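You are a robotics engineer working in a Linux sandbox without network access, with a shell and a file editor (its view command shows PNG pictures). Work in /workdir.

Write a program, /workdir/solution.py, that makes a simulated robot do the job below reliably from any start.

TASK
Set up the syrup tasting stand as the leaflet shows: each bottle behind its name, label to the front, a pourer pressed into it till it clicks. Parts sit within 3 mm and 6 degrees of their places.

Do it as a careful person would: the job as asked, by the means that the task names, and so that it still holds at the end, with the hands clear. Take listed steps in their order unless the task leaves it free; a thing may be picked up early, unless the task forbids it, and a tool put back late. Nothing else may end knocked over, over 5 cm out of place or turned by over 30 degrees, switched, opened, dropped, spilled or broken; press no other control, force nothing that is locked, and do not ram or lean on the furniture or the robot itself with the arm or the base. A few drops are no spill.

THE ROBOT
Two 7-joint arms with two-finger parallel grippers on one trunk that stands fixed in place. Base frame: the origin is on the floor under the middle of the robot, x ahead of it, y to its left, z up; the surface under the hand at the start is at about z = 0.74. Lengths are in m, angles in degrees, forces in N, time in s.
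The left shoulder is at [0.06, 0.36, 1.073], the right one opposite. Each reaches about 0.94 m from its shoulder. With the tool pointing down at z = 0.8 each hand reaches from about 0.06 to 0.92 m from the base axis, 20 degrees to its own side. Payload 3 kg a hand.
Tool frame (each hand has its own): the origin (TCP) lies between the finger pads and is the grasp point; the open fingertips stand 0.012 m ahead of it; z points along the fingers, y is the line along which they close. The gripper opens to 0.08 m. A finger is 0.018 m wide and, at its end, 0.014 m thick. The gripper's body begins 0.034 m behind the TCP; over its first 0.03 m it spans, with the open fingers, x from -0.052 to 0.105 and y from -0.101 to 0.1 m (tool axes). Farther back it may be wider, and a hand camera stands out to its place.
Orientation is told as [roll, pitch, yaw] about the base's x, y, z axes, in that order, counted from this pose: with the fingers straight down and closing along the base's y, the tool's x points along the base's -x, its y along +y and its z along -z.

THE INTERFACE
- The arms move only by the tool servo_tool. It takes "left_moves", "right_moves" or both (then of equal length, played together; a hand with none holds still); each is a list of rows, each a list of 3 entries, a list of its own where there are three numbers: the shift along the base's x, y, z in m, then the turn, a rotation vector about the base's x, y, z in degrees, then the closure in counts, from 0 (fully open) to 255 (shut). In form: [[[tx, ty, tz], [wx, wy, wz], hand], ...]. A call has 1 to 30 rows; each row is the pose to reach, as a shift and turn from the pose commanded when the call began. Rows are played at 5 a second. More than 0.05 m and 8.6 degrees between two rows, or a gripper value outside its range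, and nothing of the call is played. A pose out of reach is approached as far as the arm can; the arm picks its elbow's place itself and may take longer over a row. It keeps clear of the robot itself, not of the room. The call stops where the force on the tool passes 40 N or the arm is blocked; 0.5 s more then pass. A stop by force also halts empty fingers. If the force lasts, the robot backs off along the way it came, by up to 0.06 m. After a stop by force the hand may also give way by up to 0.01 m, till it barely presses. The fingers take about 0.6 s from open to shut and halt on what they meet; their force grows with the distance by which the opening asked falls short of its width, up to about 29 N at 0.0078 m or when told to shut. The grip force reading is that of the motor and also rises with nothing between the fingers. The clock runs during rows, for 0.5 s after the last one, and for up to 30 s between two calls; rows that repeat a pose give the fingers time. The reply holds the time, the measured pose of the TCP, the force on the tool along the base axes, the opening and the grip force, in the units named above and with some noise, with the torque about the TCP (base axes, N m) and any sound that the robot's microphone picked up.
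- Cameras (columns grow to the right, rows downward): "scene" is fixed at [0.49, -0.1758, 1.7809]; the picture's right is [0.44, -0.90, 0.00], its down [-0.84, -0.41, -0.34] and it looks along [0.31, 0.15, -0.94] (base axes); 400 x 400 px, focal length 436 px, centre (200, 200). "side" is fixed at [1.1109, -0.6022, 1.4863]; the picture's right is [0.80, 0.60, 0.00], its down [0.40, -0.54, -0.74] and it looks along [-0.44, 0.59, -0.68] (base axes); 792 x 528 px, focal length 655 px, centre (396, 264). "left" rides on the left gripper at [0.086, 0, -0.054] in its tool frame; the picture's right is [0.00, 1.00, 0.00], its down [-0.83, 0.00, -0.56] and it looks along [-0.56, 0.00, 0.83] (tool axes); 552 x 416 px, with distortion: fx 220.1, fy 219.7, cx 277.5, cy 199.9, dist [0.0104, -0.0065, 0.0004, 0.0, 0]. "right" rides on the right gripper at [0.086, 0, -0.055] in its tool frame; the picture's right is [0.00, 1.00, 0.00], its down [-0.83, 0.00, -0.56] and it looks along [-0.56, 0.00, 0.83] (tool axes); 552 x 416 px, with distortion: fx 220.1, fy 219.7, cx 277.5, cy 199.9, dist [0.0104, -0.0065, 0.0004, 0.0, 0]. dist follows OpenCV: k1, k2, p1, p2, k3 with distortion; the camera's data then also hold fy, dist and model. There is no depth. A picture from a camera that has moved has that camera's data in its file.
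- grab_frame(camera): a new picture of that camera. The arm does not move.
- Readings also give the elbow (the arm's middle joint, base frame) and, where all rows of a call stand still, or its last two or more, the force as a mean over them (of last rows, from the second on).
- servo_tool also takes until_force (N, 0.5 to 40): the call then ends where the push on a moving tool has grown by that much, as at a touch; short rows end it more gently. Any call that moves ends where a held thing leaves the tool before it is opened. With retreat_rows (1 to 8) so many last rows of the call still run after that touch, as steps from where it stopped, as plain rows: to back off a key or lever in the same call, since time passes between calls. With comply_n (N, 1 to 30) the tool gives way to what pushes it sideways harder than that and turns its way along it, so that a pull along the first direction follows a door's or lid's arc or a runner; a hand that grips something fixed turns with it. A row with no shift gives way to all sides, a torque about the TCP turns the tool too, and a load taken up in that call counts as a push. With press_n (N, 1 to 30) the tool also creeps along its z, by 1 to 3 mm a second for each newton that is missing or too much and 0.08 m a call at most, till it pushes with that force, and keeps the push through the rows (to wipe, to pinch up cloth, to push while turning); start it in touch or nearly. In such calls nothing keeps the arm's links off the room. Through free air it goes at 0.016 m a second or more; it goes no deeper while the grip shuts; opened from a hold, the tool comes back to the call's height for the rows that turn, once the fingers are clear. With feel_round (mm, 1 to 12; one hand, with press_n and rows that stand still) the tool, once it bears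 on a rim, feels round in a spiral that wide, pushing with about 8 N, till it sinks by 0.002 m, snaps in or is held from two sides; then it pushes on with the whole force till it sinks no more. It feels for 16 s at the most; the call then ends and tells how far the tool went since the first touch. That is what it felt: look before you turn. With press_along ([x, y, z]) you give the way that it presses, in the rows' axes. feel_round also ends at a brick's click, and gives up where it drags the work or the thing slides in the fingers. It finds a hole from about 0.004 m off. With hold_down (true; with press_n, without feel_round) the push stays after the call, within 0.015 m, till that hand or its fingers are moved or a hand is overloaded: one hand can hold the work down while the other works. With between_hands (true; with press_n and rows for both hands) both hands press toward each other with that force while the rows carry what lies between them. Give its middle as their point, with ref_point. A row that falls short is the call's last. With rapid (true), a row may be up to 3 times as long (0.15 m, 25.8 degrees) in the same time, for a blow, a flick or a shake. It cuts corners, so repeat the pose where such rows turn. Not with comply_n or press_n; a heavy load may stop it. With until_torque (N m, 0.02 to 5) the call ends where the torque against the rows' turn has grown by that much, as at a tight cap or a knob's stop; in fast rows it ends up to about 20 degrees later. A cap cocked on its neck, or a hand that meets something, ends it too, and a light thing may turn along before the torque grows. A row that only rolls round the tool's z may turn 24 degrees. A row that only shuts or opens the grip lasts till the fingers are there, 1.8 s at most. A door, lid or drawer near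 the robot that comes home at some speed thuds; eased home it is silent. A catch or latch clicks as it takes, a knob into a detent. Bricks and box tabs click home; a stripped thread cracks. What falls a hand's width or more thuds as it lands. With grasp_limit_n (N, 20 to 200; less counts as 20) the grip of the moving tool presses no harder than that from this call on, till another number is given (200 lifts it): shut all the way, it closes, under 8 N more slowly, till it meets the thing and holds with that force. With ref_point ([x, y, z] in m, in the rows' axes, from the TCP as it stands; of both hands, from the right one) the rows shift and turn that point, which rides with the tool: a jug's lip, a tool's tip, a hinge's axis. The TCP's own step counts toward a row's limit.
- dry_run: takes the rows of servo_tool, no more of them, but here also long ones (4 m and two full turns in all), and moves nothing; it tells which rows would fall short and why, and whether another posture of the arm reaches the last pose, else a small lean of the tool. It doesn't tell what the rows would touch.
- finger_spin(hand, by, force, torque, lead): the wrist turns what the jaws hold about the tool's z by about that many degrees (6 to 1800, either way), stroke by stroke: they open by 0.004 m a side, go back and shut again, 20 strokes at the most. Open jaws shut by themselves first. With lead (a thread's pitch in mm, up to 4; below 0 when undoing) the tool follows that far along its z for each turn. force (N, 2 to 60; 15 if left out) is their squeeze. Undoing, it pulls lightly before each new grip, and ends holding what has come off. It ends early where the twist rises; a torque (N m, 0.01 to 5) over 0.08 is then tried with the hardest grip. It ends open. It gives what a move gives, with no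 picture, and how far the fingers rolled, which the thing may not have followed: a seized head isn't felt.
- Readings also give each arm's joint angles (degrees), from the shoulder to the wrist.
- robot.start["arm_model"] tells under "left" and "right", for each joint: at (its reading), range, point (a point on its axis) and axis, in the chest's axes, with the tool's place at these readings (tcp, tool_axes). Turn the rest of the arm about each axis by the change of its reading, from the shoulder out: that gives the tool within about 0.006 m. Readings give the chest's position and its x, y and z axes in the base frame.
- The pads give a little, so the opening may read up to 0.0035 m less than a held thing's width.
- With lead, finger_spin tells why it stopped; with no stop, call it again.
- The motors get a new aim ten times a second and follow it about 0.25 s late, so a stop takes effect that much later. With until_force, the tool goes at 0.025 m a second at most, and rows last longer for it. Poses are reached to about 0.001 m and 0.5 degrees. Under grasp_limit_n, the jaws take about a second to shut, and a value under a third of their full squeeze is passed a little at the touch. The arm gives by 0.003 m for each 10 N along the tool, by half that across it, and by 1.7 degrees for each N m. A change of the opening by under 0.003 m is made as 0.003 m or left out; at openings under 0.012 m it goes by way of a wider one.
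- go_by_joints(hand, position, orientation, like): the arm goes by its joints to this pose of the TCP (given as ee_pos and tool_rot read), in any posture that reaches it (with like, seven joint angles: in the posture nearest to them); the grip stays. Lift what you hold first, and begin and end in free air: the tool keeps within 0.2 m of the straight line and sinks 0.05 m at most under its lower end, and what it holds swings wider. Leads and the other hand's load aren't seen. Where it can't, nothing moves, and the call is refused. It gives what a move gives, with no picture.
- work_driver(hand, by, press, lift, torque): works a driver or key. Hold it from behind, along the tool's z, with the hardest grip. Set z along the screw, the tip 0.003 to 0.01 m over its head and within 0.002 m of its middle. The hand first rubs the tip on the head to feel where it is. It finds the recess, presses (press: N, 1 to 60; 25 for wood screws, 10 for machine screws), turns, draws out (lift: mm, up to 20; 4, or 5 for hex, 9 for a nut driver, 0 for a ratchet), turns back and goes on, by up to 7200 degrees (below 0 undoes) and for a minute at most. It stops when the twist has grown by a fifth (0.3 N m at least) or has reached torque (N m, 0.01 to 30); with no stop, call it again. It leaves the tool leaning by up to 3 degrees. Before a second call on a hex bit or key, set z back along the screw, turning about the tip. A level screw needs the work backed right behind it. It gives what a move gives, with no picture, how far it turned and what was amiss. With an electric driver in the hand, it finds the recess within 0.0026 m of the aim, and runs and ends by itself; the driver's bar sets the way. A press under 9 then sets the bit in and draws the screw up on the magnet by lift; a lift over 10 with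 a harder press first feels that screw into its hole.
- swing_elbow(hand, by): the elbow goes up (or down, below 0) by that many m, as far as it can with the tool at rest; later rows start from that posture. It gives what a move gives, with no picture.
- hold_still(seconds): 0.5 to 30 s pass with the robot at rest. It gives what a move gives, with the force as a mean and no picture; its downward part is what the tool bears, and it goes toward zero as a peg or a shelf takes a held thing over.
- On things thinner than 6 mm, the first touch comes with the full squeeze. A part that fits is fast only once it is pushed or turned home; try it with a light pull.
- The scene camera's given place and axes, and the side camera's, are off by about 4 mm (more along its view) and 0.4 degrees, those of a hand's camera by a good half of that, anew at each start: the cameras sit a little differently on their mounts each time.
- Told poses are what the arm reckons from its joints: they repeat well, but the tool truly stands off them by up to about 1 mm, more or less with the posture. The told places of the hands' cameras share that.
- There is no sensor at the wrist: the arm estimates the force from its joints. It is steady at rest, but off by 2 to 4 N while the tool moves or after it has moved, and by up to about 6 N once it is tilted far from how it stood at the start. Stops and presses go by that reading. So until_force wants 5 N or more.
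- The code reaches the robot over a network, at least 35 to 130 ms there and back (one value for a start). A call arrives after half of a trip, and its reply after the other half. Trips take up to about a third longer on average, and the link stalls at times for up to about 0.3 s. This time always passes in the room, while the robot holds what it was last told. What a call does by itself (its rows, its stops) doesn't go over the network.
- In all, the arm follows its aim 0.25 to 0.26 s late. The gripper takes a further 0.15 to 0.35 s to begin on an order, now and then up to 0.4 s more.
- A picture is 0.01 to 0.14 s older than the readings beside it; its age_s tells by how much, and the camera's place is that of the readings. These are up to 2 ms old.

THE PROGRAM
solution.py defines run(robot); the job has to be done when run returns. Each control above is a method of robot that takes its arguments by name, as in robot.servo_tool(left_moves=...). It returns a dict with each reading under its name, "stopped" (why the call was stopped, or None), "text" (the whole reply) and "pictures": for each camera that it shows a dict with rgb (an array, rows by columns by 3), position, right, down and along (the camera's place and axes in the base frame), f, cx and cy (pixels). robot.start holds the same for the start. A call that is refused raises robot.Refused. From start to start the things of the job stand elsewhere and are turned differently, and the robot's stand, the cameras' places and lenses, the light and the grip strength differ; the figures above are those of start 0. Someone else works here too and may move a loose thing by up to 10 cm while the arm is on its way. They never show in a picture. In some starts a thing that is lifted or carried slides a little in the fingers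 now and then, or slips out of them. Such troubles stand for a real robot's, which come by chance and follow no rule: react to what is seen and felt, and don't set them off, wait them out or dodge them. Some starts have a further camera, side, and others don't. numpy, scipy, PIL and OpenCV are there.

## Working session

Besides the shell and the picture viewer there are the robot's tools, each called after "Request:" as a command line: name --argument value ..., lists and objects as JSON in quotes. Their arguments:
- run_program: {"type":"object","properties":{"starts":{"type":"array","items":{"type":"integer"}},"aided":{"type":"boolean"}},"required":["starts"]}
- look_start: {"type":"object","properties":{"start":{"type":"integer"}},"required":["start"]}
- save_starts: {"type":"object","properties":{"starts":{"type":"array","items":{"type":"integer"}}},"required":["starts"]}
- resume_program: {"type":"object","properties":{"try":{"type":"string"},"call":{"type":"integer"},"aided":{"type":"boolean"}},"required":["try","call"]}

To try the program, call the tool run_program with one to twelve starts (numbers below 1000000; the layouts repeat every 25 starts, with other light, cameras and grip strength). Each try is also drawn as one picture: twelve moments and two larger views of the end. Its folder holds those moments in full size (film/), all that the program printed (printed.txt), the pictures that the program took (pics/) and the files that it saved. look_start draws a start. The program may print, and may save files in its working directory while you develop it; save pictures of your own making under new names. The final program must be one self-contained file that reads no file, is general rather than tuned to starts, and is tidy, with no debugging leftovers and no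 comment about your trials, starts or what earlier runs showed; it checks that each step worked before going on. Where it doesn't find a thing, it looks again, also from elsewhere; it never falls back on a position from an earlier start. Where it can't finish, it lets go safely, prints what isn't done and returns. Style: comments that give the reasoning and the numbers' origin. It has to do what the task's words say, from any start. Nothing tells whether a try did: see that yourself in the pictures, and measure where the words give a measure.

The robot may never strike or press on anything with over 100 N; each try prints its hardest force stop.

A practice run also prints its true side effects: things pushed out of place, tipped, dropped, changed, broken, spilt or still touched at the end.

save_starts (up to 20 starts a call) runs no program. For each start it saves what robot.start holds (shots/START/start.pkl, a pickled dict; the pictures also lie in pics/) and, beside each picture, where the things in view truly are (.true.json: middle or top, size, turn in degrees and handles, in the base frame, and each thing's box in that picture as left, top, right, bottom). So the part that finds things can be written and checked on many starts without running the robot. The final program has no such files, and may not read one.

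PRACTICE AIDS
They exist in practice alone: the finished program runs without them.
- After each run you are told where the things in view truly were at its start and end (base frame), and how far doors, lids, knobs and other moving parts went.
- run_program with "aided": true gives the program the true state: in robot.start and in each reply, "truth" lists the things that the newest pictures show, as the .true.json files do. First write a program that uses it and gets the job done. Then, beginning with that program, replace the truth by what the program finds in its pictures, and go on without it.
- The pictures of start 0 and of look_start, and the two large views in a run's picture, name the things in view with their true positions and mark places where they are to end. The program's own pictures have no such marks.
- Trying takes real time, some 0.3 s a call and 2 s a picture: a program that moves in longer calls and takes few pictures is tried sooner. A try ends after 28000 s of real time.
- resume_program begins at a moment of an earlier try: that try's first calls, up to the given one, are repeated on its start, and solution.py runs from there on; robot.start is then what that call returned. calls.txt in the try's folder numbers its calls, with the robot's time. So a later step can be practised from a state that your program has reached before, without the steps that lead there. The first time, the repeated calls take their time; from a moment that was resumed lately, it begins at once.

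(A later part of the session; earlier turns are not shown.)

```bash
cd /workdir; ls; wc -l src/*.py; cat src/10_geometry.py src/20_shapes.py
```

```text
dev
pics
runs
shots
solution.py
src
src_014
src_017
src_019
src_020
src_021
start0
v
   365 src/10_geometry.py
   122 src/20_shapes.py
   219 src/30_vision.py
   304 src/40_scene.py
   209 src/50_hand.py
   612 src/60_plan.py
   460 src/70_job.py
  2291 total
import collections
import contextlib
import copy
import functools
import itertools

import cv2
import numpy as np
from numpy.linalg import inv as inverse
from scipy.linalg import block_diag
from scipy.ndimage import gaussian_filter1d
from scipy.sparse import coo_matrix
from scipy.sparse.csgraph import dijkstra
from scipy.spatial.transform import Rotation

# ---------------------------------------------------------------- geometry
# Lengths are in mm and angles in degrees throughout; a pose is a 4 x 4 matrix.

X, Y, Z = np.eye(3)
TABLE = 740.0


def frame(at=(0, 0, 0), turn=(0, 0, 0)):
    """The pose at a point, turned by a rotation vector."""
    pose = np.eye(4)
    pose[:3, :3] = cv2.Rodrigues(np.radians(np.array(turn, float)))[0]
    pose[:3, 3] = at
    return pose


def standing(x, y, z, yaw=0.0):
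    return frame((x, y, z), (0, 0, yaw))


def flat(pose):
    """The nearest pose that stands on the table."""
    return standing(*pose[:2, 3], TABLE, yaw_of(pose))


def apply(pose, points):
    return np.asarray(points, float) @ pose[:3, :3].T + pose[:3, 3]


def shifted(pose, by):
    return frame(by) @ pose


def rotation_vector(pose):
    return np.degrees(cv2.Rodrigues(np.ascontiguousarray(pose[:3, :3]))[0].ravel())


def yaw_of(pose):
    return np.degrees(np.arctan2(pose[1, 0] - pose[0, 1], pose[0, 0] + pose[1, 1]))


def lean_of(pose):
    return angle(pose[:3, 2], Z)


def wrap(degrees):
    return (degrees + 180) % 360 - 180


def norm(vectors):
    return np.linalg.norm(vectors, axis=-1)


def unit(vectors):
    return vectors / np.maximum(norm(vectors), 1e-9)[..., None]


def angle(first, second):
    """The angles between unit vectors."""
    return np.degrees(np.arccos(np.clip((first * second).sum(-1), -1, 1)))


def square_to(axes, vectors):
    """The directions nearest to the vectors that are square to the (unit) axes."""
    return unit(vectors - axes * (axes * vectors).sum(-1, keepdims=True))


def first(candidates):
    """The first that is not None, if any."""
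    return next(filter(None, candidates), None)


def ramp(values, zero, one):
    """0 at `zero`, 1 at `one` and beyond, linear between."""
    return np.clip((values - zero) / (one - zero), 0, 1)


class Boxes:
    """A set of boxes: their poses (... x 4 x 4) and half sizes (... x 3)."""

    def __init__(self, poses=(), halves=()):
        self.poses = np.reshape(poses, (-1, 4, 4))
        self.halves = np.reshape(halves, (-1, 3))

    def __add__(self, other):
        return Boxes(np.concatenate([self.poses, other.poses]), np.concatenate([self.halves, other.halves]))

    def at(self, pose):
        """The boxes carried to a pose, or to each of several."""
        poses = np.reshape(pose, (-1, 1, 4, 4))
        return Boxes(poses @ self.poses, np.tile(self.halves, (len(poses), 1)))

    def grown(self, margin):
        return Boxes(self.poses, self.halves + margin)

    def corners(self):
        local = np.array(list(itertools.product((-1, 1), repeat=3))) * self.halves[:, None]
        return local @ self.poses[:, :3, :3].transpose(0, 2, 1) + self.poses[:, None, :3, 3]

    def contain(self, points):
        local = np.einsum('pbi,bij->pbj', points[:, None] - self.poses[:, :3, 3], self.poses[:, :3, :3])
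        return (np.abs(local) <= self.halves).all(2).any(1)

    def limits(self):
        """The least and the greatest x, y and z."""
        corners = self.corners().reshape(-1, 3)
        return np.array([corners.min(0), corners.max(0)])

    def cut(self, eye, points):
        """Which lines of sight from the eye to the points pass through which box (points x boxes)."""
        axes, middles = self.poses[:, :3, :3], self.poses[:, :3, 3]
        start = np.einsum('bi,bij->bj', eye - middles, axes)
        way = np.einsum('pi,bij->pbj', points - eye, axes) + 1e-9
        near, far = (-self.halves - start) / way, (self.halves - start) / way
        enter, leave = np.minimum(near, far).max(2), np.maximum(near, far).min(2)
        return (enter < leave) & (enter < 1) & (leave > 0)

    def room(self, spots):
        """How far spots (... x 2) on the table are from the boxes, seen from above, in a map of 2 mm cells."""
        free = np.ones((1000, 1000), np.uint8)
        for corners in self.corners()[..., :2] / 2 + (0, 500):
            cv2.fillConvexPoly(free, cv2.convexHull(np.rint(corners).astype(np.int32)), 0)
        cells = np.rint(spots / 2 + (0, 500)).astype(int).clip(0, 999)
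        return 2 * np.minimum(cv2.distanceTransform(free, cv2.DIST_L2, 5), 500)[cells[..., 1], cells[..., 0]]

    def gap(self, other, horizon=30.0):
        """The least distance to another set, up to the horizon; never overrated (separating axes)."""
        apart = other.poses[None, :, :3, 3] - self.poses[:, None, :3, 3]
        span = [np.einsum('bij,bj->bi', np.abs(s.poses[:, :3, :3]), s.halves) for s in (self, other)]
        i, j = np.nonzero((np.abs(apart) < span[0][:, None] + span[1][None] + horizon).all(2))
        if not len(i):
            return horizon
        a, b = self.poses[i, :3, :3].transpose(0, 2, 1), other.poses[j, :3, :3].transpose(0, 2, 1)
        crossed = np.cross(a[:, :, None], b[:, None]).reshape(-1, 9, 3) + 1e-6 * a[:, :1]
        axes = np.concatenate([a, b, unit(crossed)], 1)
        extent = sum((np.abs(axes @ own.transpose(0, 2, 1)) * halves[:, None]).sum(2)
                     for own, halves in ((a, self.halves[i]), (b, other.halves[j])))
        return min(horizon, (np.abs((axes * apart[i, j][:, None]).sum(2)) - extent).max(1).min())


def block(x, y, z, pose=np.eye(4)):
    """One box, given by its limits along each axis."""
    limits = np.array([x, y, z], float)
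    return Boxes(pose @ frame(limits.mean(1)), np.ptp(limits, axis=1) / 2)


def together(box_sets):
    box_sets = [Boxes(), *box_sets]
    return Boxes(np.concatenate([s.poses for s in box_sets]), np.concatenate([s.halves for s in box_sets]))


# Kinds of edges: the outline of the shape's own colour, a mark drawn on a face, the outline of bare steel.
OUTLINE, MARK, STEEL = range(3)


class Shape:
    """A rigid shape: boxes for collisions and hiding, edges to fit, and colour probes to search with."""

    def __init__(self, colour, spacing=2.5):
        self.colour, self.spacing = colour, spacing
        self.boxes = Boxes()
        self.probes = []
        self.rolls = False
        self.variants = []  # changes of pose that show in its edges but not in its colours
        self.telltale = None
        # One row for each sample: point, tangent, the normals of the two faces, rounding, box, kind.
        self.edges = np.zeros((0, 15))

    def _samples(self, points, tangents, first, second, rounding=0.0, kind=OUTLINE):
        rows = np.zeros((len(points), 15))
        for column, vectors in zip((0, 3, 6, 9), (points, tangents, first, second)):
            rows[:, column:column + 3] = vectors
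        rows[:, 12:] = rounding, len(self.boxes.halves) - 1, kind
        self.edges = np.vstack([self.edges, rows])

    def _line(self, start, end, *faces, **traits):
        count = max(1, int(norm(end - start) / self.spacing))
        shares = (np.arange(count)[:, None] + 1) / (count + 1)
        self._samples(start + shares * (end - start), unit(end - start), *faces, **traits)

    def _circle(self, z, radius):
        angles = np.linspace(0, 2 * np.pi, int(2 * np.pi * radius / self.spacing), endpoint=False)
        out = np.outer(np.cos(angles), X) + np.outer(np.sin(angles), Y)
        return z * Z + radius * out, np.cross(Z, out), out

    def box(self, x, y, z, rounding=0.0):
        added = block(x, y, z)
        self.boxes += added
        middle, half = added.poses[0, :3, 3], added.halves[0] - rounding
        for axis, a, b in itertools.product(range(3), (-1, 1), (-1, 1)):
            along, first, second = np.roll(np.eye(3), -axis, 0) * [[1], [a], [b]]
            at = middle + (first + second) * half
            self._line(at - along * half, at + along * half, first, second, rounding=rounding)
        return self

    def cylinder(self, radius, z):
        self.boxes += block((-radius, radius), (-radius, radius), z)
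        self._line(z[0] * Z, z[1] * Z, 0, 0, rounding=radius)
        for height, face in zip(z, (-Z, Z)):
            points, tangents, out = self._circle(height, radius)
            self._samples(points, tangents, face, out)
        return self

    def tube(self, radius, length, pose, mouth=False):
        """A steel tube along the z axis of a pose, which may end in a mouth."""
        self.boxes += block((-radius, radius), (-radius, radius), (0, length), pose)
        self._line(*apply(pose, [0 * Z, length * Z]), 0, 0, rounding=radius, kind=STEEL)
        if mouth:
            points, tangents, out = self._circle(length, radius)
            self._samples(apply(pose, points), *(way @ pose[:3, :3].T for way in (tangents, Z, out)), kind=STEEL)
        return self

    def solid(self, boxes):
        """Volume whose edges are not worth fitting."""
        self.boxes += boxes
        return self

    def mark(self, start, end, face, darker):
        """An edge drawn on a face, with the direction of its darker side."""
        self._line(np.array(start, float), np.array(end, float), face, darker, kind=MARK)
        return self

    def recess(self, x, y, z, length, width):
        """A darker rectangle in the top of the last box."""
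        for along, out in ((X * length, Y * width), (Y * width, X * length)):
            for side in (-1, 1):
                at = np.array([x, y, z]) + side * out / 2
                self.mark(at - along / 2, at + along / 2, Z, -side * unit(out))
        return self

    def bore(self, z, radius):
        """A darker circle in the top of the last cylinder."""
        points, tangents, out = self._circle(z, radius)
        self._samples(points, tangents, Z, -out, kind=MARK)
        return self

    def probe(self, xs, ys, zs, weight=1.0, colour=None):
        """Points that should show the colour, or should not if the weight is negative."""
        points = np.array(list(itertools.product(xs, ys, zs)), float)
        self.probes.append((colour or self.colour, points, weight))
        return self

    def cloud(self, colour):
        """Probes for a search in any attitude: just inside the edges, and well outside them."""
        rows = self.edges[self.edges[:, 14] == OUTLINE]
        rows = rows[::len(rows) // 70 + 1]
        points, first, second, rounding = rows[:, :3], rows[:, 6:9], rows[:, 9:12], rows[:, 12:13]
        outside = np.vstack([points + (rounding + 9) * face for face in (first, second)])
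        return [(colour, points - 2 * (first + second), 1.0),
                (colour, outside[~self.boxes.grown(6).contain(outside)], -0.3)]

    def apart(self, pose, other):
        """How far the shape's corners lie apart in two poses."""
        return norm(self.boxes.at(pose).corners() - self.boxes.at(other).corners()).max()

    def lying(self, pose):
        """The stable pose on z = 0, with its middle over the origin, that is nearest to an attitude."""
        sizes = np.ptp(self.boxes.limits(), axis=0)
        up = max((sign * axis for axis in np.eye(3)[sizes < 1.5 * sizes.min()] for sign in (1, -1)),
                 key=lambda axis: axis @ pose[2, :3])
        up = square_to(Z, pose[2, :3] + 1e-6 * X) if self.rolls else up
        turn = unit(np.cross(up + 1e-6 * Y, Z)) * angle(up, Z)
        low, high = self.boxes.at(frame(turn=turn)).limits()
        return frame((*-(low + high)[:2] / 2, -low[2]), turn)

    def laid(self, pose):
        """The nearest pose in which the shape lies on the table."""
        lying = self.lying(pose)
        return standing(*self.boxes.at(pose).limits().mean(0)[:2], TABLE, yaw_of(pose @ inverse(lying))) @ lying

    def settled(self, pose):
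        """A measured pose, made to stand or lie truly on the table if it nearly does."""
        if lean_of(pose) < 4 and abs(pose[2, 3] - TABLE) < 4:
            return flat(pose)
        return self.laid(pose) if not self.rolls and self.apart(pose, self.laid(pose)) < 4 else pose

    def contour(self, eye):
        """The edge samples that show from the eye: points, tangents, inward directions, boxes, kinds."""
        points, tangents, first, second = (self.edges[:, k:k + 3] for k in (0, 3, 6, 9))
        rounding, (boxes, kinds) = self.edges[:, 12:13], self.edges[:, 13:].T.astype(int)
        rays = unit(points - eye)
        across = unit(np.cross(tangents, rays))
        # A mark seen at a grazing angle is too narrow to tell its two sides apart.
        pick = (kinds == MARK) & ((first * rays).sum(1) < -0.3)
        found = [(points[pick], tangents[pick], second[pick], boxes[pick], kinds[pick])]
        for out in (across, -across):
            pick = (kinds != MARK) & ((out * first).sum(1) >= 0) & ((out * second).sum(1) >= 0)
            found.append(((points + rounding * out)[pick], tangents[pick], -out[pick], boxes[pick], kinds[pick]))
        return [np.concatenate(column) for column in zip(*found)]


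class Telltale:
    """What tells the `twins` apart, poses that have the same outline: patches that differ from the first one.

    The patches face -y once turned by one of the `yaws`. They are paler, or else one of them lies in a `slot`."""

    def __init__(self, twins, patches, yaws=(0,), slot=False):
        self.twins, self.slot = twins, slot
        self.sides = [standing(0, 0, 0, yaw) for yaw in yaws]
        self.points = np.array([point for patch in patches for point in itertools.product(*patch)], float)
        self.count = len(patches)

    def vote(self, face, view):
        """From -1 to 1: how plainly a picture shows the patches on a face that has this pose."""
        points = apply(face, self.points)
        sight = view.eye - points.mean(0)
        across, facing, along = unit(sight) @ face[:3, :3] * (1, -1, 1)
        plain, *patches = view.sample(view.rgb, view.pixels(points)).min(1).reshape(self.count, -1).mean(1) + 0.01
        # A face seen from far, or at a grazing angle, is too blurred to have a full vote.
        if self.slot:
            # Shading changes the face by under a fifth; the slot is less than half as bright, or shows the table.
            evidence = (np.abs(np.log(np.divide(patches, plain))).max() - 0.35) / 0.15
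            # Seen straight from its open end, though, its floor looks like the face.
            least = -max(ramp(abs(across), 0.15, 0.25), ramp(along, 0.4, 0.2))
            return np.clip(evidence, least, 1) * ramp(facing, 0.35, 0.55) * ramp(norm(sight), 450, 280)
        # The pale patches are paler by 0.2 of white or more; mirror images on bare glaze by under 0.1.
        evidence = (min(patches) - plain - 0.08) / 0.07
        return np.clip(evidence, -1, 1) * ramp(facing, 0.2, 0.4) * ramp(norm(sight), 800, 450)


class Part:
    """A thing and where it is believed to be: on the table, or in a holder (another part or a hand)."""

    def __init__(self, name, shape, local=None, holder=None):
        self.name, self.shape, self.local, self.holder = name, shape, local, holder
        self.nominal, self.lost, self.seat = local, local is None, None

    @property
    def known(self):
        return not self.lost and (self.holder is None or self.holder.known)

    @property
    def stands(self):
        """Whether it is upright on the bare table."""
        return self.known and not self.holder and lean_of(self.local) < 1 and abs(self.local[2, 3] - TABLE) < 0.5

    @property
    def pose(self):
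        return self.holder.pose @ self.local if self.holder else self.local

    @property
    def boxes(self):
        return self.shape.boxes.at(self.pose)

    def put(self, pose, holder=None, seat=None):
        self.local = self.nominal = inverse(holder.pose) @ pose if holder else pose
        self.holder, self.seat, self.lost = holder, seat, False

    def within(self, other):
        return self is other or (self.holder is not None and self.holder.within(other))


# ---------------------------------------------------------------- the parts of the kit
# Each has its origin in the middle of its foot, with z up and its front toward -y. The sizes were
# measured in pictures, and checked with the fingers' opening and by touch.

FLAVOURS = ('lemon', 'rose', 'mint', 'grape', 'caramel')
POCKETS = (-112, -56, 0, 56, 112)
SOCKETS = (-140, 140)
SQUARE = (0, 90, 180, 270)


def base_shape():
    shape = Shape('wood', 4).box((-160, 160), (-68, 68), (1.5, 26))
    for x in POCKETS:
        shape.recess(x, 6, 26, 42, 42)
    for x in SOCKETS:
        shape.recess(x, 50, 26, 19.3, 19.3)
    shape.recess(0, -43.3, 26, 242.8, 33.5)
    shape.variants = [standing(0, 0, 0, 180)]
    shape.probe(range(-150, 151, 25), (-62, 60), [24]).probe((-152, 152), (-40, -10, 20), [24])
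    shape.probe(range(-150, 151, 50), (-82, 82), [24], -1).probe((-174, 174), (-45, 0, 45), [24], -1)
    return shape


def grid_shape():
    shape = Shape(None).box((-120, 120), (-15, 15), (0, 16), rounding=1.5)
    for x in range(-110, 111, 10):
        shape.recess(x, 0, 16, 4, 20)
    shape.variants = ([frame(x * X) for x in (-10, 10)]
                      + [frame(z * Z, roll * X) @ frame(-z * Z) for z in (0, 16) for roll in (-70, -35, 35, 70)])
    shape.probe(range(-110, 111, 10), (-5, 5), [16], 1, 'striped')
    shape.probe(range(-110, 111, 20), (-28, 28), [16], -0.5, 'striped')
    return shape.probe((-135, 135), (-5, 5), [16], -0.3, 'striped')


def upside_down(height):
    return frame(height * Z, 180 * Y)


def bottle_shape(flavour):
    shape = Shape(flavour).box((-18.9, 18.9), (-18.9, 18.9), (0, 76), rounding=2.5)
    shape.cylinder(9.8, (80, 98)).bore(98, 7)
    # The label is pale paper round a coloured emblem.
    shape.telltale = Telltale([standing(0, 0, 0, yaw) for yaw in SQUARE], [
        ((x - 1, x, x + 1), [-19.2], (z - 2, z, z + 2)) for x, z in ((0, 41), *itertools.product((-12, 12), (32, 48)))])
    shape.probe((-14, 0, 14), (-14, 0, 14), [72]).probe([0], [0], (10, 40, 90))
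    return shape.probe((-30, 30), (-14, 14), [72], -0.5).probe((-14, 14), (-30, 30), [72], -0.5)


def pourer_shape():
    shape = Shape('dark', 1.5).cylinder(6.6, (2.4, 14)).cylinder(10.8, (15.3, 27.8))
    shape.tube(2.9, 16, frame(28 * Z)).tube(2.9, 19, frame(44 * Z, 28 * X), mouth=True)
    shape.solid(block((-3, 3), (-3, 3), (0, 2)))
    shape.rolls, shape.variants = True, [standing(0, 0, 0, yaw) for yaw in range(20, 360, 20)]
    return shape.probe((-5, 5), (-5, 5), [22], 0.4)


def post_shape():
    shape = Shape('dark').box((-9, 9), (-9, 9), (0, 175))
    # The slot for the sign runs along x; it is 4.6 wide and 28 deep.
    shape.telltale = Telltale(
        [end @ standing(0, 0, 0, yaw) for end in (np.eye(4), upside_down(175)) for yaw in (0, 90)],
        [((x - 0.7, x + 0.7), [-9], range(z, z + 13, 3)) for x, z in ((0, 129), (-2, 152), (0, 152), (2, 152))],
        (90, 270), slot=True)
    return shape.probe((-4, 4), (-4, 4), (40, 90, 140)).probe((-22, 22), [0], (40, 90, 140), -0.5)


def sign_shape():
    shape = Shape('teal', 4).box((-158, 158), (-2, 2), (0, 60))
    # On both faces the white heading stands from 27 to 43, and the band under it is bare.
    shape.telltale = Telltale([np.eye(4), upside_down(60)],
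                              [(range(-90, 91, 3), [-2], zs) for zs in ((20, 23), (37, 40))], (0, 180))
    shape.probe(range(-150, 151, 20), [0], (20, 52), 2)
    return shape.probe((-170, 170), [0], (20, 52), -0.5)


def wooden_block(length, width, height):
    x, y = length / 2, width / 2
    shape = Shape('wood').box((-x, x), (-y, y), (0, height))
    shape.probe(np.linspace(6 - x, x - 6, 7), (6 - y, y - 6), [height - 2])
    shape.probe(np.linspace(6 - x, x - 6, 4), (-y - 12, y + 12), [height - 2], -0.7)
    return shape.probe((-x - 12, x + 12), (6 - y, y - 6), [height - 2], -0.7)


def leaflet_shape():
    """An A3 sheet leaning back on a stand. It is only an obstacle, told by its drawings of sign and base."""
    slope = frame(turn=(-31, 0, 0))
    shape = Shape(None).solid(block((-215, 215), (-5, 10), (0, 310), slope) + block((-215, 215), (0, 160), (0, 5)))
    for colour, spots in (('teal', ((-70, 97), (-45, 94), (-20, 91), (30, 106), (55, 103), (85, 100))),
                          ('wood', ((-180, 199), (-150, 195), (-120, 191), (115, 84), (150, 84), (190, 84)))):
        shape.probes.append((colour, apply(slope, [(x, 0, z) for x, z in spots]), 1.0))
    return shape


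def pads_shape():
    """The edges of the open fingers' black pads, in the tool frame."""
    shape = Shape(None, 0.25).solid(block((0, 0), (0, 0), (0, 0)))
    for side in (-1, 1):
        shape.mark((9, side * 49.3, -4), (9, side * 49.3, 8), X, -side * Y)
        shape.mark((9, side * 41, 9.2), (9, side * 48, 9.2), X, -Z)
        shape.mark((-9, side * 40.5, -5.5), (-9, side * 45, -5.5), X, Z)
    return shape


@functools.cache
def finger_boxes(opening):
    """Both fingers in the tool frame; they slant outward toward the gripper's body."""
    finger = together(block(*limits) for limits in (
        ((-9, 9), (0, 14), (-10, 12)), ((-10, 10), (4, 21), (-22, -10)), ((-11, 11), (8, 28), (-34, -22))))
    return finger.at([standing(0, opening / 2, 0), standing(0, -opening / 2, 0, 180)])


# The rest of the hand: body, a housing on one side, the camera on the other, the wrist and its knob.
HAND = together(block(*limits) for limits in (
    ((-21, 21), (-101, 101), (-112, -34)), ((-52, -20), (-16, 16), (-80, -40)), ((20, 112), (-14, 14), (-83, -47)),
    ((-45, 45), (-45, 45), (-260, -110)), ((-20, 20), (-95, 95), (-150, -110))))
# About the wrist's middle, with x toward the elbow. The forearm bulges inward.
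WRIST = block((-135, 50), (-58, 58), (-50, 80))
FOREARMS = {'left': block((-50, 260), (-58, 130), (-52, 52)), 'right': block((-50, 260), (-130, 58), (-52, 52))}
BODY_EDGE = block((-19, 19), (-101, 101), (-42, -35))  # as much of the body as its own camera sees
TABLE_TOP = block((400, 1400), (-700, 700), (TABLE - 50, TABLE))
```

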